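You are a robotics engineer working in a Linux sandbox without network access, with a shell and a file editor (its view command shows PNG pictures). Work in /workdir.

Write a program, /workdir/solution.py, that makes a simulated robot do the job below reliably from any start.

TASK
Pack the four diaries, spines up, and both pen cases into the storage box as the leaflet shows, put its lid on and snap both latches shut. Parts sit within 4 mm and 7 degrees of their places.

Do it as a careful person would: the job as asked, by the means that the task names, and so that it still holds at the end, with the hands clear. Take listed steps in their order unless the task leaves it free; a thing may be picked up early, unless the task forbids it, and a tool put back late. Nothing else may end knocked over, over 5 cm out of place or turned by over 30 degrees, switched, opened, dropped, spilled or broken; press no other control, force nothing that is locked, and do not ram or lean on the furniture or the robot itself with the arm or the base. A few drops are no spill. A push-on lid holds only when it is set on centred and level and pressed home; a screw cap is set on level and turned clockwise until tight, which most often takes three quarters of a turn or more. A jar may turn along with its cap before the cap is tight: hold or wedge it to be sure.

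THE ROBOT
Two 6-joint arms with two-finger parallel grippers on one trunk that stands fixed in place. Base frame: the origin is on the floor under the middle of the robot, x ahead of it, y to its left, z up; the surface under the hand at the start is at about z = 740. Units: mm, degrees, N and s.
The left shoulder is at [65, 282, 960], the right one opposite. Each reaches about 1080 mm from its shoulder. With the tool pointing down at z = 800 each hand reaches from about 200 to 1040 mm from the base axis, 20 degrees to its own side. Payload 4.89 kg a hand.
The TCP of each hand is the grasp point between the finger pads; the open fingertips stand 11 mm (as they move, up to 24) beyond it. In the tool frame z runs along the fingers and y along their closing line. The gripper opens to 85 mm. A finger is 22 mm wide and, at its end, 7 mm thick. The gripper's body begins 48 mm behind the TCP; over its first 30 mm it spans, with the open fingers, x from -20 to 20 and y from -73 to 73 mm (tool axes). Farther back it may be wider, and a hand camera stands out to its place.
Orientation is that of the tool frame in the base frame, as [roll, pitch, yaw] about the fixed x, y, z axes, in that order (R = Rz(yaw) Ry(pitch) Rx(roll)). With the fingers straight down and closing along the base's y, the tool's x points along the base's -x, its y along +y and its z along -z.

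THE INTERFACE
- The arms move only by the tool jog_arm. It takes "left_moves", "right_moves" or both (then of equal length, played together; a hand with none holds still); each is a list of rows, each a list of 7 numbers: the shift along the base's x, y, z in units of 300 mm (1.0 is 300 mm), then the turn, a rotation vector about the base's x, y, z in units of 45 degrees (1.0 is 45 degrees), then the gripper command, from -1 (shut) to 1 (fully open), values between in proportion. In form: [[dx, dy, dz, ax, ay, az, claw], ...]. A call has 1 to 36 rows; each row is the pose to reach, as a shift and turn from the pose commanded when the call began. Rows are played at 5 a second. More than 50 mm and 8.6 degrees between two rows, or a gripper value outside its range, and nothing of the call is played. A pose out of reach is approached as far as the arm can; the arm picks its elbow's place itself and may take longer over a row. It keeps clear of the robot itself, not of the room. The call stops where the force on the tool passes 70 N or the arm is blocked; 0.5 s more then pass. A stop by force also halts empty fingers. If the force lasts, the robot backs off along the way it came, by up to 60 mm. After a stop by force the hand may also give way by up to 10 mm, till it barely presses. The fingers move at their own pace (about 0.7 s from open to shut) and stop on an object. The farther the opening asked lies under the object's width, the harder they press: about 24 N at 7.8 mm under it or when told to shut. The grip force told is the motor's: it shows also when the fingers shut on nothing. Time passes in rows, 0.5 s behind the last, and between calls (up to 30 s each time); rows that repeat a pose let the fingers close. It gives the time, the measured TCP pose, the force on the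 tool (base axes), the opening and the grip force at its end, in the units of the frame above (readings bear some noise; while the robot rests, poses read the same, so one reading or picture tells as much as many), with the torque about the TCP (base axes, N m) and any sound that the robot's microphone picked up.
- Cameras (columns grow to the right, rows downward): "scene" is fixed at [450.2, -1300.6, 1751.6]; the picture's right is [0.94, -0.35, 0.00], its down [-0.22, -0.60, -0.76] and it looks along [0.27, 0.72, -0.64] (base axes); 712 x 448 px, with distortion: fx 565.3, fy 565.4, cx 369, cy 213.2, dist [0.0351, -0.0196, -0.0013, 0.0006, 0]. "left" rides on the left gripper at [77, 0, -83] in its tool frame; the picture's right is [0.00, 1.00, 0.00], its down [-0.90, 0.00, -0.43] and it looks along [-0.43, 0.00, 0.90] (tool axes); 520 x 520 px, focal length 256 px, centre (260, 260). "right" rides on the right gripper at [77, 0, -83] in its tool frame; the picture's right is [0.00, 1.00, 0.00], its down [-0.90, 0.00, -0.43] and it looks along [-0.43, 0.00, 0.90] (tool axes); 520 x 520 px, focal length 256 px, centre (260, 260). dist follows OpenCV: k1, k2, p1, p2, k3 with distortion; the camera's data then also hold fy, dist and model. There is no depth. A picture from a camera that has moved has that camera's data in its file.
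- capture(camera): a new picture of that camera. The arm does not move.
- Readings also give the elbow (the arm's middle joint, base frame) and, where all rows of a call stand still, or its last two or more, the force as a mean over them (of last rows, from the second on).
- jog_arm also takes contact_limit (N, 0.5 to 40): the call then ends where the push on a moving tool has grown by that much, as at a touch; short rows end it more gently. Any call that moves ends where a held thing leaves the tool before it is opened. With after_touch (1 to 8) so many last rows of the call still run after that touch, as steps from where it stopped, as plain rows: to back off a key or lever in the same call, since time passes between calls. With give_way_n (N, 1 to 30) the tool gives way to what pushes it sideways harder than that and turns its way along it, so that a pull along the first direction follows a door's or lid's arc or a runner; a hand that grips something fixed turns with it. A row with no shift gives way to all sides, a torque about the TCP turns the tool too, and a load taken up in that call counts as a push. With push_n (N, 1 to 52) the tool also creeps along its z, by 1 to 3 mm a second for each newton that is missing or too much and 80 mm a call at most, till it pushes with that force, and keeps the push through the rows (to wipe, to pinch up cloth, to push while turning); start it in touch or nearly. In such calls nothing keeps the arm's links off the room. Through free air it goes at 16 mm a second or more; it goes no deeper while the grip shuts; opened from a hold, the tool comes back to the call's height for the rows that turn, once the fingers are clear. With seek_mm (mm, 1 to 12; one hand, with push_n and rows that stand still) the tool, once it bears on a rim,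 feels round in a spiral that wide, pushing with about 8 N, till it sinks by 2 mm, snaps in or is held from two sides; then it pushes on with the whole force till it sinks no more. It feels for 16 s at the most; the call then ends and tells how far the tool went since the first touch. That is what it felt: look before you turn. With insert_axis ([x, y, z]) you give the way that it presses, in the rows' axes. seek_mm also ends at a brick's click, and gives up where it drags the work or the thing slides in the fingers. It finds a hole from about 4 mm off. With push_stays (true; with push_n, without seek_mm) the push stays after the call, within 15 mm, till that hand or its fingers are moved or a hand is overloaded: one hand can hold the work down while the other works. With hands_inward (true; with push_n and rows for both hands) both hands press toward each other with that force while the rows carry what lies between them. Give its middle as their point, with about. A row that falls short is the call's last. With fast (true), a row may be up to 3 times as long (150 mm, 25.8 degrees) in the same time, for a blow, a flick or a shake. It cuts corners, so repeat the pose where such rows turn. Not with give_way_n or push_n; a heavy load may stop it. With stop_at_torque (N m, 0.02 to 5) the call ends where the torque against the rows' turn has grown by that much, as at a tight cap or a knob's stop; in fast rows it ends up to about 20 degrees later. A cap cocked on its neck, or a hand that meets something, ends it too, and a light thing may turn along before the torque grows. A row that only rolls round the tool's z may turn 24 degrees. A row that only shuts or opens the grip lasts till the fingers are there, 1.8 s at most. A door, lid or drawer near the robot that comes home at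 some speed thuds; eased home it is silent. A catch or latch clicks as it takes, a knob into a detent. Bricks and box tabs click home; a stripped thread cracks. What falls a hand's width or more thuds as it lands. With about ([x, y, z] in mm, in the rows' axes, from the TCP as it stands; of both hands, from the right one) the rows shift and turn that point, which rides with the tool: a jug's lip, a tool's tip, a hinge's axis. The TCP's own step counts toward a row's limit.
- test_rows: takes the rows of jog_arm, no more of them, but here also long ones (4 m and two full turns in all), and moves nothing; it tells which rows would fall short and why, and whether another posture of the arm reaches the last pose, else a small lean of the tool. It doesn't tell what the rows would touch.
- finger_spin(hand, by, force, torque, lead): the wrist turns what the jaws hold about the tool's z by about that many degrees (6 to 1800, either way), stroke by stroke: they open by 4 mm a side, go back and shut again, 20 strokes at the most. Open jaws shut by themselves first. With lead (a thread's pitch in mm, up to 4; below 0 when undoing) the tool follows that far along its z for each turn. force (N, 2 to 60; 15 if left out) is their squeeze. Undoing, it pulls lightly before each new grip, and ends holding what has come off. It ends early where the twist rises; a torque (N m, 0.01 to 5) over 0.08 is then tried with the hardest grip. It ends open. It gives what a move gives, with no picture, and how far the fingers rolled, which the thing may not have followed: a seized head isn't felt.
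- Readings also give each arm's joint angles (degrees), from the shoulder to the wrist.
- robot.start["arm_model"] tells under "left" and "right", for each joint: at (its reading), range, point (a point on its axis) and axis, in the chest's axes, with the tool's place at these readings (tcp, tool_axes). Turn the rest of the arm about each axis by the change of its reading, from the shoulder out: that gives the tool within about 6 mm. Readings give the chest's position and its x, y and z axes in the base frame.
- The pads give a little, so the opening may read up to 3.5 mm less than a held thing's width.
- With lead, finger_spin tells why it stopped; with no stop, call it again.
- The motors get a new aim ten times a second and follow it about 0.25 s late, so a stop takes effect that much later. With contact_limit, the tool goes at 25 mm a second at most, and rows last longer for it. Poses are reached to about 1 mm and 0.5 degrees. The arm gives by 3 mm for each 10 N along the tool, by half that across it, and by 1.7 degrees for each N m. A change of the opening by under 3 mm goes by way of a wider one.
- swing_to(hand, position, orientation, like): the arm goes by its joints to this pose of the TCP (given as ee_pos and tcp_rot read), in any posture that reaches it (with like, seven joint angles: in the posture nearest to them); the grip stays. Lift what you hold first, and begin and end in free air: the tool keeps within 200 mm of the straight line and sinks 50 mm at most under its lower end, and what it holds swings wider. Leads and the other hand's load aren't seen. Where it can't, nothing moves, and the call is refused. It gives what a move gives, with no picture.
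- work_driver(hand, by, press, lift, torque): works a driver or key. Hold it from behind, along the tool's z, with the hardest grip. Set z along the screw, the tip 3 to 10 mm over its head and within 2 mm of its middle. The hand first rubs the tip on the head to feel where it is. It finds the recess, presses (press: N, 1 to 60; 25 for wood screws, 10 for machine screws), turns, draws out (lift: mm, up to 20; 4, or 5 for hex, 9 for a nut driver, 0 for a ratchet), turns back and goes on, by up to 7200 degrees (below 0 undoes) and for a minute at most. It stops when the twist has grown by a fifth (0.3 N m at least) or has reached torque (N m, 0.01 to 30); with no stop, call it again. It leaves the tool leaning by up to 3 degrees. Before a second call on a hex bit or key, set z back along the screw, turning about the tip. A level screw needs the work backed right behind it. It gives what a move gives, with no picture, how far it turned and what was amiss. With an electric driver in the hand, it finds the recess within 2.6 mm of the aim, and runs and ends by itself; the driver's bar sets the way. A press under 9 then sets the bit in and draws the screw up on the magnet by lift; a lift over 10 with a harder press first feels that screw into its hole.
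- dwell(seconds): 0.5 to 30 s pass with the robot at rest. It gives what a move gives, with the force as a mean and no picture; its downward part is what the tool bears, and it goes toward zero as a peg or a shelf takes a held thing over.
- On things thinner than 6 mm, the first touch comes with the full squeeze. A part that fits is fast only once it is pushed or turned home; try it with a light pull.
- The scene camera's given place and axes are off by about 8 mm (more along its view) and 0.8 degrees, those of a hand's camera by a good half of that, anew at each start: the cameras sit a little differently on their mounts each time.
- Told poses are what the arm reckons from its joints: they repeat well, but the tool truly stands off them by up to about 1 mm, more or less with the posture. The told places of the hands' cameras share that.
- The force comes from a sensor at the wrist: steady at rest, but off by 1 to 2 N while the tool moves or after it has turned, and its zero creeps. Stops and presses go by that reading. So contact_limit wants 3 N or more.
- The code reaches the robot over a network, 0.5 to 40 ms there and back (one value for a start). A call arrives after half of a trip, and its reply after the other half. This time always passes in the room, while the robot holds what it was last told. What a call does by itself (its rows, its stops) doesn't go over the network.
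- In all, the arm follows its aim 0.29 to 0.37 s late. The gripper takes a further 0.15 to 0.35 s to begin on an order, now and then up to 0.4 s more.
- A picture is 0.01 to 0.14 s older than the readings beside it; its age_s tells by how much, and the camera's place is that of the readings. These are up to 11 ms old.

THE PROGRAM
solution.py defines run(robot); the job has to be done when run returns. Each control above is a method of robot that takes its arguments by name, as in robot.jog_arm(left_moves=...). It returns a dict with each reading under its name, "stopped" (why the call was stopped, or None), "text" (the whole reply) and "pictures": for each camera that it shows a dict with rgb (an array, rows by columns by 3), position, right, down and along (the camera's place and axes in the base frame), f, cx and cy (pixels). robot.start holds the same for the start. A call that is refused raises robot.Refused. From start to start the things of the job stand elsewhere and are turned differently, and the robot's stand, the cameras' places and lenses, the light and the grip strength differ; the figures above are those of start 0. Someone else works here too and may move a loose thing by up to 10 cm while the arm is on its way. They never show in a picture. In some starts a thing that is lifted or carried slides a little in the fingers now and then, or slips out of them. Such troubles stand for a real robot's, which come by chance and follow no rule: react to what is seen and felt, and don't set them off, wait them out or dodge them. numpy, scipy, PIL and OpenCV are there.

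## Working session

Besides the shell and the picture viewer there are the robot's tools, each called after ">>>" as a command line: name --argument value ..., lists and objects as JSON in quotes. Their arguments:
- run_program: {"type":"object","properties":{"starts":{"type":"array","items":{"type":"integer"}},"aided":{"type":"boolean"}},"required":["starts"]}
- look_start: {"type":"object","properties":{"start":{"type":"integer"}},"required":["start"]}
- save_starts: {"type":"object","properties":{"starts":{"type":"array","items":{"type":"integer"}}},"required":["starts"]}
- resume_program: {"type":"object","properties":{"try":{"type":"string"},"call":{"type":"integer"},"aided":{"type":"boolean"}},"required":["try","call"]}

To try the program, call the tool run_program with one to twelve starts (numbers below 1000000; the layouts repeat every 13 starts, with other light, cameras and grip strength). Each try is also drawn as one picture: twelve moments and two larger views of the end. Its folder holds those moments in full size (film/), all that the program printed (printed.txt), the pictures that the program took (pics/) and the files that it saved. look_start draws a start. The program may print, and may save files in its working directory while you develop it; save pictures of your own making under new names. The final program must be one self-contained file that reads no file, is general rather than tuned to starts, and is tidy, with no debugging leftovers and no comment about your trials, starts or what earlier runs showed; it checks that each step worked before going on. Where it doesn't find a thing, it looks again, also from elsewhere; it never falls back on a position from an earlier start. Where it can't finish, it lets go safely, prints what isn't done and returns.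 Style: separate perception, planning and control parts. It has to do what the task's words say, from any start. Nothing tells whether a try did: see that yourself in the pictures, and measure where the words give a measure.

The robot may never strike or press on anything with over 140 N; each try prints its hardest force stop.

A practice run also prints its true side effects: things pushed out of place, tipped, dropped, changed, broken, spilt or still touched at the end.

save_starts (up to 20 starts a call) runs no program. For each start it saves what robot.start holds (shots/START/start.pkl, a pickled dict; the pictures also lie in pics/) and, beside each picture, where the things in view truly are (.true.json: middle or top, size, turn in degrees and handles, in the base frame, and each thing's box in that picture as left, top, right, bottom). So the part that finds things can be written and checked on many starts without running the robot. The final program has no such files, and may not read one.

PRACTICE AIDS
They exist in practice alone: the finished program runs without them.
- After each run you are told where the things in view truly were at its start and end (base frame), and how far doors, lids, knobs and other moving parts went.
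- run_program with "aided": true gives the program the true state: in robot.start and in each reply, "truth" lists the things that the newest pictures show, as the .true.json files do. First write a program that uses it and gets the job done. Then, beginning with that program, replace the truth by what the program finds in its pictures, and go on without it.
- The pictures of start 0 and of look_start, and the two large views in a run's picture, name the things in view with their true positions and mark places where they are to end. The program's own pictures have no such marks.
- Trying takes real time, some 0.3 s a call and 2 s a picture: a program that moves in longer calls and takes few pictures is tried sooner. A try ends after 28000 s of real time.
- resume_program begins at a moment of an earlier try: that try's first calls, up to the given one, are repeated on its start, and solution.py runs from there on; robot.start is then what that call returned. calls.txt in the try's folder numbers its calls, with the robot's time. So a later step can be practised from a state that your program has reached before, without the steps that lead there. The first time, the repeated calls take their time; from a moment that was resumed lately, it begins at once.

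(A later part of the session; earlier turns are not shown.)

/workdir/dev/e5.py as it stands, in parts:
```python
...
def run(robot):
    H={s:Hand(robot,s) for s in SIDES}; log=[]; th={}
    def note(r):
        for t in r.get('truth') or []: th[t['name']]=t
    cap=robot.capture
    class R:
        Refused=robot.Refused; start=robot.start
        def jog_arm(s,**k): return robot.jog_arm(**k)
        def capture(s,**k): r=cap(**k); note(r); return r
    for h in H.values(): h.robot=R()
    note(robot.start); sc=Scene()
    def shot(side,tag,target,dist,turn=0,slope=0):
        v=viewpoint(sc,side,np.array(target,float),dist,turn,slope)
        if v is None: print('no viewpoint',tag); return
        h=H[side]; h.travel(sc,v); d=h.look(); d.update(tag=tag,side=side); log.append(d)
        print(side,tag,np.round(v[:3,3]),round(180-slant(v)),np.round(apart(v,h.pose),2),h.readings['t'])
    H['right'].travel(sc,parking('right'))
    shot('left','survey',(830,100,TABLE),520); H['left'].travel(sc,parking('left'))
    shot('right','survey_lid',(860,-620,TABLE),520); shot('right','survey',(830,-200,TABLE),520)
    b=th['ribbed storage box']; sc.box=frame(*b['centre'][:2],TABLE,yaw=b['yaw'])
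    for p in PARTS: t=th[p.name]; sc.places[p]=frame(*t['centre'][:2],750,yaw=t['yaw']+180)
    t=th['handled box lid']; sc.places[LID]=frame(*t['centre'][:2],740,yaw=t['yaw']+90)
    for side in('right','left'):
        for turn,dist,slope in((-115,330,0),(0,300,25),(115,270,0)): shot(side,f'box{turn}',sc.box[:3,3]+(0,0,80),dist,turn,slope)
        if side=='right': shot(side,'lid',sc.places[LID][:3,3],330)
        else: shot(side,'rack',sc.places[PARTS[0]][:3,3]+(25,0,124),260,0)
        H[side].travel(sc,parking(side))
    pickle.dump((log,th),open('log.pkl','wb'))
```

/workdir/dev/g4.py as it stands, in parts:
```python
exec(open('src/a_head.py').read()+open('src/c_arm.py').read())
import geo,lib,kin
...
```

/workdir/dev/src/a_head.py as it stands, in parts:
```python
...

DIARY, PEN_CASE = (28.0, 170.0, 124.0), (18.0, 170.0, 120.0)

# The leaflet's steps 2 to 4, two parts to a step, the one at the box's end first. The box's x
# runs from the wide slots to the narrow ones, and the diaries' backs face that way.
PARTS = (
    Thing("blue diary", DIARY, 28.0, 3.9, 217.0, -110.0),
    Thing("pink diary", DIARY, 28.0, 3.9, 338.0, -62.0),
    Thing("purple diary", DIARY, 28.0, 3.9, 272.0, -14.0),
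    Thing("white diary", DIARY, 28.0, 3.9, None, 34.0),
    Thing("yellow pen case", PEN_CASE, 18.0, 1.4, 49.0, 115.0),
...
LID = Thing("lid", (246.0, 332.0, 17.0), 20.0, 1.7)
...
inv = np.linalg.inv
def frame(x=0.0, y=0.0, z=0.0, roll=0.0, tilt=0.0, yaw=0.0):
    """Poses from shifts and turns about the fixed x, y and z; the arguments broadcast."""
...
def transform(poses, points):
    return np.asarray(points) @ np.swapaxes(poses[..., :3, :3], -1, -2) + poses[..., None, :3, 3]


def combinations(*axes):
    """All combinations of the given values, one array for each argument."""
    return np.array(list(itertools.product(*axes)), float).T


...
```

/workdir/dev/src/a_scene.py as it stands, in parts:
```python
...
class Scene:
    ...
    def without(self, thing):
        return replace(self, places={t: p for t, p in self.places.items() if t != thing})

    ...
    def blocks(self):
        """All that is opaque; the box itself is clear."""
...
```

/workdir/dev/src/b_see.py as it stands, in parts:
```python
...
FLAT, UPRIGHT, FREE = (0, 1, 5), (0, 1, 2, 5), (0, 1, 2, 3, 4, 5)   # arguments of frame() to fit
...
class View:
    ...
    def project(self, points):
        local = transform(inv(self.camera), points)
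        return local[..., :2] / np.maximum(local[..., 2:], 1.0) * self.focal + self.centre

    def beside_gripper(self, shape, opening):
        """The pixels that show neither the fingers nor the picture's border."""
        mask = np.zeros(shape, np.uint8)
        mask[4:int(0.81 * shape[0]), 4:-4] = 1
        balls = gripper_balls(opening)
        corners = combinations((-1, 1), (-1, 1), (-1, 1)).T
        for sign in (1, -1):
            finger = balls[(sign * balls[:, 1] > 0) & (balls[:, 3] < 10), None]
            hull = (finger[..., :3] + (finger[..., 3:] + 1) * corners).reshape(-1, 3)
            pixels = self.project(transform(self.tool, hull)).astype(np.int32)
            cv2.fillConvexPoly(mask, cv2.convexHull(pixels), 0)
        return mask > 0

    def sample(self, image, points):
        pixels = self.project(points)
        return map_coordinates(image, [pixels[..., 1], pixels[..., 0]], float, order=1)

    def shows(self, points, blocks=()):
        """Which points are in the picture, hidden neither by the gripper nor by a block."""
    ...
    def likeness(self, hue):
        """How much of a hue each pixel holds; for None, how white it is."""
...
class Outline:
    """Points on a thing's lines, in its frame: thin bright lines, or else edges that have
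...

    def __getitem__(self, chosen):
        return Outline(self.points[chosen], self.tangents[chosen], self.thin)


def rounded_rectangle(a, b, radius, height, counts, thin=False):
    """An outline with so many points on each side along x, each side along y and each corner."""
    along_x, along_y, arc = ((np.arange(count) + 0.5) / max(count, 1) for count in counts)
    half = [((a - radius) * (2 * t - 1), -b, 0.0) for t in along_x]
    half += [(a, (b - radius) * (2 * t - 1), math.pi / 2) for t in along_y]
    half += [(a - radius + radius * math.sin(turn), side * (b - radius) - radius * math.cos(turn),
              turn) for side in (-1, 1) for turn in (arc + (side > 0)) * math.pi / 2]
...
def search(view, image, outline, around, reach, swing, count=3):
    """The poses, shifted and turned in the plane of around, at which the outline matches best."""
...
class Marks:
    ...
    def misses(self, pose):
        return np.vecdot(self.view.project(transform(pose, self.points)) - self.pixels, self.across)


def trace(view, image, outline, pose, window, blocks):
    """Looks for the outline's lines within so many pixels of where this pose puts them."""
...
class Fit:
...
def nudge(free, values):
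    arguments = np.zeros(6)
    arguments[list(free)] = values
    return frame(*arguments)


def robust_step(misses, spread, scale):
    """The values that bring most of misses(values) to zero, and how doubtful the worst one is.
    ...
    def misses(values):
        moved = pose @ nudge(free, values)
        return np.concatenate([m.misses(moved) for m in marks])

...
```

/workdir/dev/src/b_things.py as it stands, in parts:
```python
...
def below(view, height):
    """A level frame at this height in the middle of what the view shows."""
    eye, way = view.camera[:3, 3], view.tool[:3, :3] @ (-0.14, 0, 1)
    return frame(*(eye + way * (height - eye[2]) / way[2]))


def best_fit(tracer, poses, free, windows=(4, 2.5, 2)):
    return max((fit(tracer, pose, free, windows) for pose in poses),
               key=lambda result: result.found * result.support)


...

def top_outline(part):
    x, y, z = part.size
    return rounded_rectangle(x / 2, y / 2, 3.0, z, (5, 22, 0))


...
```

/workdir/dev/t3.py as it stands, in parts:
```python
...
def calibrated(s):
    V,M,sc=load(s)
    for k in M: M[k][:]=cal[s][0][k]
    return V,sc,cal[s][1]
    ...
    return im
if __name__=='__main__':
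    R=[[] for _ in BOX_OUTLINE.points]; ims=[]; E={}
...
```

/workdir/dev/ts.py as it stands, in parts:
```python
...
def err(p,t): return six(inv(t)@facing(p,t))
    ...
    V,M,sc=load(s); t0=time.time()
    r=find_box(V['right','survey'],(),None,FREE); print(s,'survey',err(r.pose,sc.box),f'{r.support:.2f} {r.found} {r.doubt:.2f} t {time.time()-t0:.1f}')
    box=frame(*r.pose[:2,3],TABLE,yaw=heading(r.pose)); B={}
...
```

View /tmp/m.png

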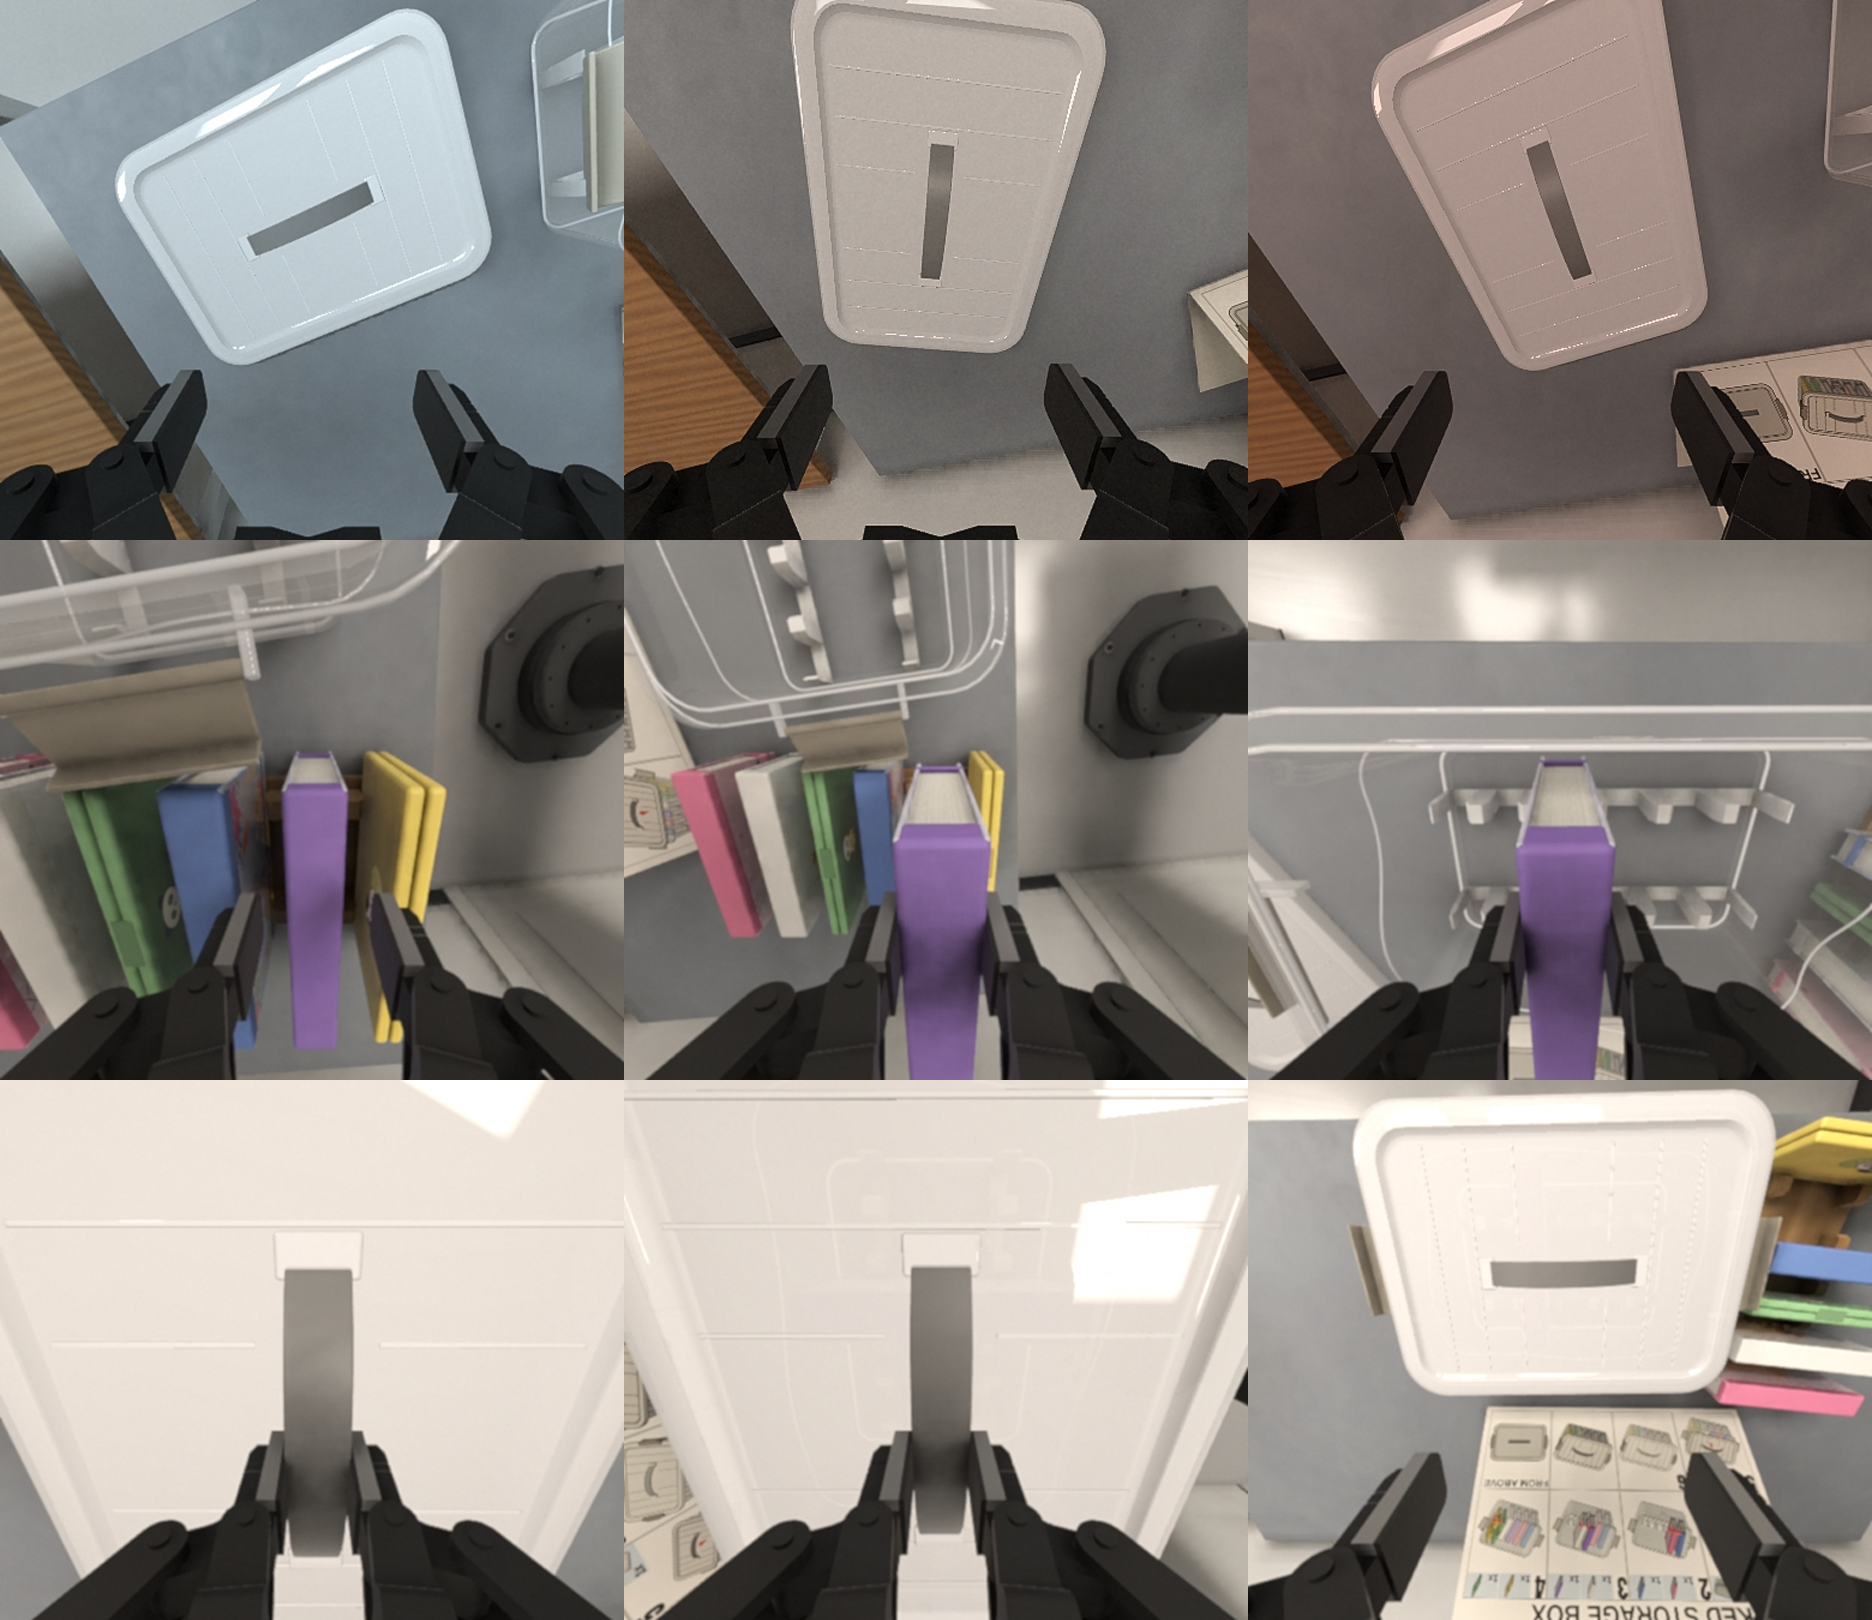

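```bash
cd /workdir/dev; python - <<'EOF'
s=open('src/b_see.py').read()
s=s.replace('''        mask[4:int(0.81 * shape[0]), 4:-4] = 1
''','''        body = self.project(transform(self.tool, [(19, 0, -49)]))[0, 1]
        mask[4:min(int(body), shape[0] - 4), 4:-4] = 1
''').replace("neither the fingers nor","neither the gripper nor")
s=s.replace('''    def __getitem__(self, chosen):
        return Outline(self.points[chosen], self.tangents[chosen], self.thin)
''','''    def __getitem__(self, chosen):
        return Outline(self.points[chosen], self.tangents[chosen], self.thin)

    def lowered(self, drop):
        return Outline(self.points - np.multiply.outer(drop, (0, 0, 1)), self.tangents, self.thin)

    def fronting(self, eye):
        """Which points of a top's outline have the side face under them turned to the eye."""
        return np.vecdot(eye - self.points, np.cross(self.tangents, (0, 0, 1))) > 0
''')
open('src/b_see.py','w').write(s)
s=open('t3.py').read()
open('t3.py','w').write(s[:s.index("if __name__")])
EOF
cat > t7.py <<'EOF'
from t3 import *
np.set_printoptions(precision=2)
def model(q):
    a,b,r,z,L,zf,za,w,k4,a0,b0=q
    o=rounded_rectangle(a,b,r,z,(14,20,3)); o0=rounded_rectangle(a0,b0,r,0,(14,20,3))
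    t=np.linspace(-.92,.92,16); zz=za-(za-zf)*((1-k4)*t**2+k4*t**4); sl=-(za-zf)*2*t/L
    P=[];T=[]
    for s in(1,-1):
        P+=[(s*w,L*u,h) for u,h in zip(t,zz)]; T+=[(0,-s,-s*d) for d in sl]
        P+=[(x,s*L,zf) for x in(-5,0,5)]; T+=[(s,0,0)]*3
    return o,o0,Outline(np.array(P),np.array(T,float))
q=np.array([123,166,40,13,63,17,39,10,0,123,166.]); S=[]
for s in SETS:
    V,sc,B=calibrated(s); S.append([[v for k,v in V.items() if k[0]=='right'],sc.places[LID],sc.places[LID],[(B['right']@frame(z=83),np.array([200,120,83]))]])
def full(q,v,pose):
    o,o0,st=model(q); fr=model(q0)[0].fronting((inv(pose)@v.camera)[:3,3]); return o[~fr]+o0[fr]+st
for win in(4,3,2,2):
    q0=q.copy(); M=[]
    for vs,pose,_,bl in S:
        mm=[]
        for v in vs:
            o=full(q,v,pose); m=trace(v,v.colour.mean(2),o,pose,win,bl); idx=[np.flatnonzero((o.points==p).all(1))[0] for p in m.points]; mm.append((m,np.array(idx,int)))
        M.append(mm)
    def res(x):
        out=[]
        for i,((vs,pose,_,_),mm) in enumerate(zip(S,M)):
            for m,idx in mm: m.points=full(q+x[:11],m.view,pose).points[idx]; out.append(m.misses(pose@nudge(FLAT,x[11+3*i:14+3*i])))
        return np.concatenate(out)
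    x,_=robust_step(res,np.full(11+3*len(S),10.),win/5); r=res(x); q=q+x[:11]
    for i,e in enumerate(S): e[1]=e[1]@nudge(FLAT,x[11+3*i:14+3*i])
    print(q,np.median(abs(r)),len(r))
print(np.array([err(e[1],e[2])[[0,1,5]] for e in S]).T)
EOF
python t7.py
```

```text
[122.48 165.5   40.32  13.09  65.45  13.92  37.15  10.58   0.16 117.96 165.14] 0.1964978454647257 3932
[122.44 165.44  40.4   13.13  65.63  13.57  37.11  10.6    0.16 116.18 165.2 ] 0.21052231132343002 3964
[122.43 165.42  40.36  13.15  65.63  13.64  37.08  10.59   0.15 115.93 165.14] 0.23030126997472328 3984
[122.42 165.42  40.35  13.15  65.63  13.65  37.08  10.59   0.15 115.9  165.12] 0.24370893849788583 3984
[[ 0.27  0.67  1.33  0.04 -0.56  0.02  0.27 -0.46  0.04  0.37  0.43 -0.22]
 [ 0.39  0.49 -0.01  0.82  0.02 -0.69  0.99 -1.97  0.79 -0.39  0.41 -0.47]
 [ 0.26  0.2  -0.37  0.31  0.44  0.59 -0.16 -0.43  0.15 -0.37  0.3   0.28]]
```

```bash
cd /workdir/dev; python - <<'EOF'
s=open('src/b_things.py').read()
a=s.index('def top_outline')
s=s[:a]+'''def top_outline(thing):
    if thing is LID:
        return rounded_rectangle(122.4, 165.4, 40.3, 13.1, (14, 20, 3))
    x, y, z = thing.size
    return rounded_rectangle(x / 2, y / 2, 4.0, z - 0.5, (6, 28, 0))


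def handle_outline():
    """The edges of the lid's dark, arched strap."""
    reach, foot, arch = 65.3, 14.5, 23.5
    t, across = np.linspace(-0.92, 0.92, 18), np.linspace(-6, 6, 5)
    points = np.vstack([
        np.column_stack([10.3 + 0 * t, reach * t, foot + arch * (1 - 0.85 * t**2 - 0.15 * t**4)]),
        combinations(across, [reach], [foot]).T])
    tangents = np.vstack([np.column_stack([0 * t, 0 * t - 1, 2 * arch / reach * t]),
                          np.tile((1, 0, 0), (len(across), 1))])
    return Outline(points, tangents) + Outline(points * (-1, -1, 1), tangents * (-1, -1, 1))


def image_of(view, thing):
    return view.colour.mean(axis=2) if thing is LID else view.likeness(thing.hue)


def outline_from(thing, eye):
    """The edges that bound the thing's colour when it is seen from this point in its frame."""
    top = top_outline(thing)
    fronting = top.fronting(eye)
    if thing is LID:
        return top[~fronting] + handle_outline()
    has_band = thing.size == DIARY and thing.hue is not None
    end = top[fronting & (np.abs(top.tangents[:, 0]) > 0.5)]
    return top[~fronting] + end.lowered(SPINE if has_band else thing.size[2] - 1)


def tracer_of(thing, views, blocks):
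    images = [image_of(view, thing) for view in views]

    def tracer(pose, window):
        return [trace(view, image, outline_from(thing, (inv(pose) @ view.camera)[:3, 3]), pose,
                      window, blocks) for view, image in zip(views, images)]
    return tracer


def filled(view, thing, pose):
    """How strongly the thing's colour fills its top at this pose."""
    x, y, z = thing.size
    points = transform(pose, combinations((-x / 4, x / 4), np.linspace(-0.45, 0.45, 12) * y, [z]).T)
    values = view.sample(image_of(view, thing), points)[view.shows(points)]
    return np.percentile(values, 20) if len(values) else 0.0


def find_thing(view, thing, blocks, around, reach, swing):
    """A part or the lid, level at the height of around and within this reach and swing of it."""
    poses = search(view, image_of(view, thing), top_outline(thing), around, reach, swing)
    return best_fit(tracer_of(thing, [view], blocks), poses, FLAT)


def plainness(views, diary, pose, blocks):
    """For the covers at -x and +x, the share of the places in sight that have the spine's hue."""
    x, y, z = diary.size
    shares = []
    for side in (-1, 1):
        points = transform(pose, combinations([side * x / 2], np.linspace(-0.4, 0.4, 25) * y,
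                                              np.linspace(0.5, 0.88, 8) * z).T)
        hits = []
        for view in views:
            eye = (inv(pose) @ view.camera)[:3, 3]
            if side * eye[0] - x / 2 > 0.25 * (eye[2] - z):
                purity = view.likeness(diary.hue) / view.colour.mean(axis=2)
                hits += list(view.sample(purity, points[view.shows(points, blocks)]))
        shares.append((round(np.median(hits), 2), round(np.std(hits), 2)) if len(hits) > 30 else None)
    return shares


'''
open('src/b_things.py','w').write(s)
s=open('src/a_head.py').read()
s=s.replace("(18.0, 170.0, 120.0)\n","(18.0, 170.0, 120.0)\nSPINE = 7.5                     # how far a spine's colour reaches down a diary's end\n",1)
open('src/a_head.py','w').write(s)
EOF
cat > t8.py <<'EOF'
from t3 import *
E={}
for s in SETS:
    V,sc,B=calibrated(s); t0=time.time()
    for p,k in [(p,k) for p in PARTS for k in(('left','survey'),('left','rack'))]+[(LID,('right','survey_lid')),(LID,('right','lid'))]:
        v=V[k]; f=find_thing(v,p,sc.without(p).blocks()[-2:],below(v,740 if p is LID else 750),400,90); e=err(f.pose,sc.places[p])
        E.setdefault((p.name[:6],k[1]),[]).append([*e[[0,1,5]],f.support,f.found,f.doubt,filled(v,p,f.pose)])
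        if abs(e).max()>2.5: print(s,p.name,k,e,f.support,f.found)
    print(s,f'{time.time()-t0:.1f}',[str(plainness([v for k,v in V.items() if k[0]=='left'],p,sc.places[p],sc.without(p).blocks())).replace('np.float64','') for p in PARTS[:3]])
np.set_printoptions(precision=2)
for k in E: a=np.array(E[k]); print(k,'mean',a[:,:3].mean(0),'sd',a[:,:3].std(0),'min',a[:,3:].min(0),'max',a[:,3:].max(0))
EOF
python t8.py
```

```text
3 2.9 ['[None, None]', '[((0.13), (0.05)), None]', '[None, None]']
131 yellow pen case ('left', 'rack') [ 1.8 -4.4  0.   0.   0.   0.5] 0.6842105263157895 13
131 2.7 ['[((0.0), (0.04)), None]', '[((0.14), (0.04)), None]', '[None, None]']
132 2.6 ['[None, None]', '[((0.13), (0.05)), None]', '[None, None]']
134 yellow pen case ('left', 'rack') [ 2.2  2.6  0.   0.   0.  -0.4] 1.0 21
134 2.5 ['[((0.0), (0.01)), None]', '[((0.14), (0.05)), None]', '[None, None]']
135 2.7 ['[None, None]', '[((0.12), (0.05)), None]', '[None, None]']
136 2.8 ['[((0.0), (0.03)), None]', '[((0.13), (0.06)), None]', '[None, None]']
137 2.4 ['[None, None]', '[((0.13), (0.06)), None]', '[None, None]']
138 2.3 ['[None, None]', '[((0.12), (0.05)), None]', '[None, None]']
139 2.5 ['[None, None]', '[((0.13), (0.06)), None]', '[None, None]']
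140 yellow pen case ('left', 'rack') [ 2.   1.8  0.   0.   0.  -2.7] 1.0 1
140 3.0 ['[None, None]', '[((0.13), (0.08)), None]', '[None, None]']
141 2.4 ['[None, None]', '[((0.12), (0.04)), None]', '[None, None]']
142 2.2 ['[None, None]', '[((0.14), (0.08)), None]', '[None, None]']
('blue d', 'survey') mean [-0.27 -0.08 -0.06] sd [0.38 0.63 0.29] min [ 1.   38.    0.43  0.45] max [ 1.   40.    0.53  0.49]
('blue d', 'rack') mean [-0.03 -0.13  0.  ] sd [0.39 0.68 0.33] min [ 0.88 35.    0.31  0.44] max [ 1.   68.    0.49  0.5 ]
('pink d', 'survey') mean [-1.12  0.04 -0.05] sd [0.49 0.74 0.27] min [ 1.   40.    0.48  0.49] max [ 1.   40.    0.66  0.57]
('pink d', 'rack') mean [-1.45  0.18 -0.  ] sd [0.33 0.62 0.32] min [ 1.  40.   0.4  0.5] max [ 1.   40.    0.53  0.61]
('purple', 'survey') mean [ 0.13 -0.29 -0.02] sd [0.66 0.7  0.32] min [ 1.   40.    0.42  0.37] max [ 1.   68.    0.61  0.42]
('purple', 'rack') mean [ 0.94 -0.32  0.05] sd [0.52 0.82 0.31] min [ 0.85 31.    0.28  0.39] max [ 1.   40.    0.51  0.47]
('white ', 'survey') mean [-1.   -0.33  0.05] sd [0.46 0.65 0.29] min [ 0.88 35.    0.46  0.84] max [ 1.   40.    0.75  1.04]
('white ', 'rack') mean [-1.13 -0.28  0.03] sd [0.38 0.72 0.3 ] min [ 0.85 34.    0.38  0.97] max [ 1.   40.    0.62  1.07]
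('yellow', 'survey') mean [ 0.4  -0.54  0.01] sd [0.79 0.72 0.26] min [ 0.85 34.    0.45  0.5 ] max [ 1.   68.    0.85  0.85]
('yellow', 'rack') mean [ 1.5   0.8  -0.08] sd [0.63 1.71 0.86] min [0.68 1.   0.37 0.42] max [ 1.   27.   10.    0.87]
('green ', 'survey') mean [-0.78 -0.06  0.04] sd [0.46 0.88 0.27] min [ 0.85 34.    0.47  0.26] max [ 1.   40.    0.73  0.31]
('green ', 'rack') mean [-0.84 -0.25  0.03] sd [0.38 0.69 0.32] min [ 0.85 34.    0.37  0.25] max [ 1.   40.    0.61  0.31]
('lid', 'survey_lid') mean [ 0.17 -0.13  0.12] sd [0.59 0.77 0.34] min [  1.   110.     0.21   1.37] max [  1.   126.     0.47   1.5 ]
('lid', 'lid') mean [0.17 0.   0.1 ] sd [0.48 0.77 0.33] min [  1.   109.     0.18   1.33] max [  1.   126.     0.31   1.45]
```

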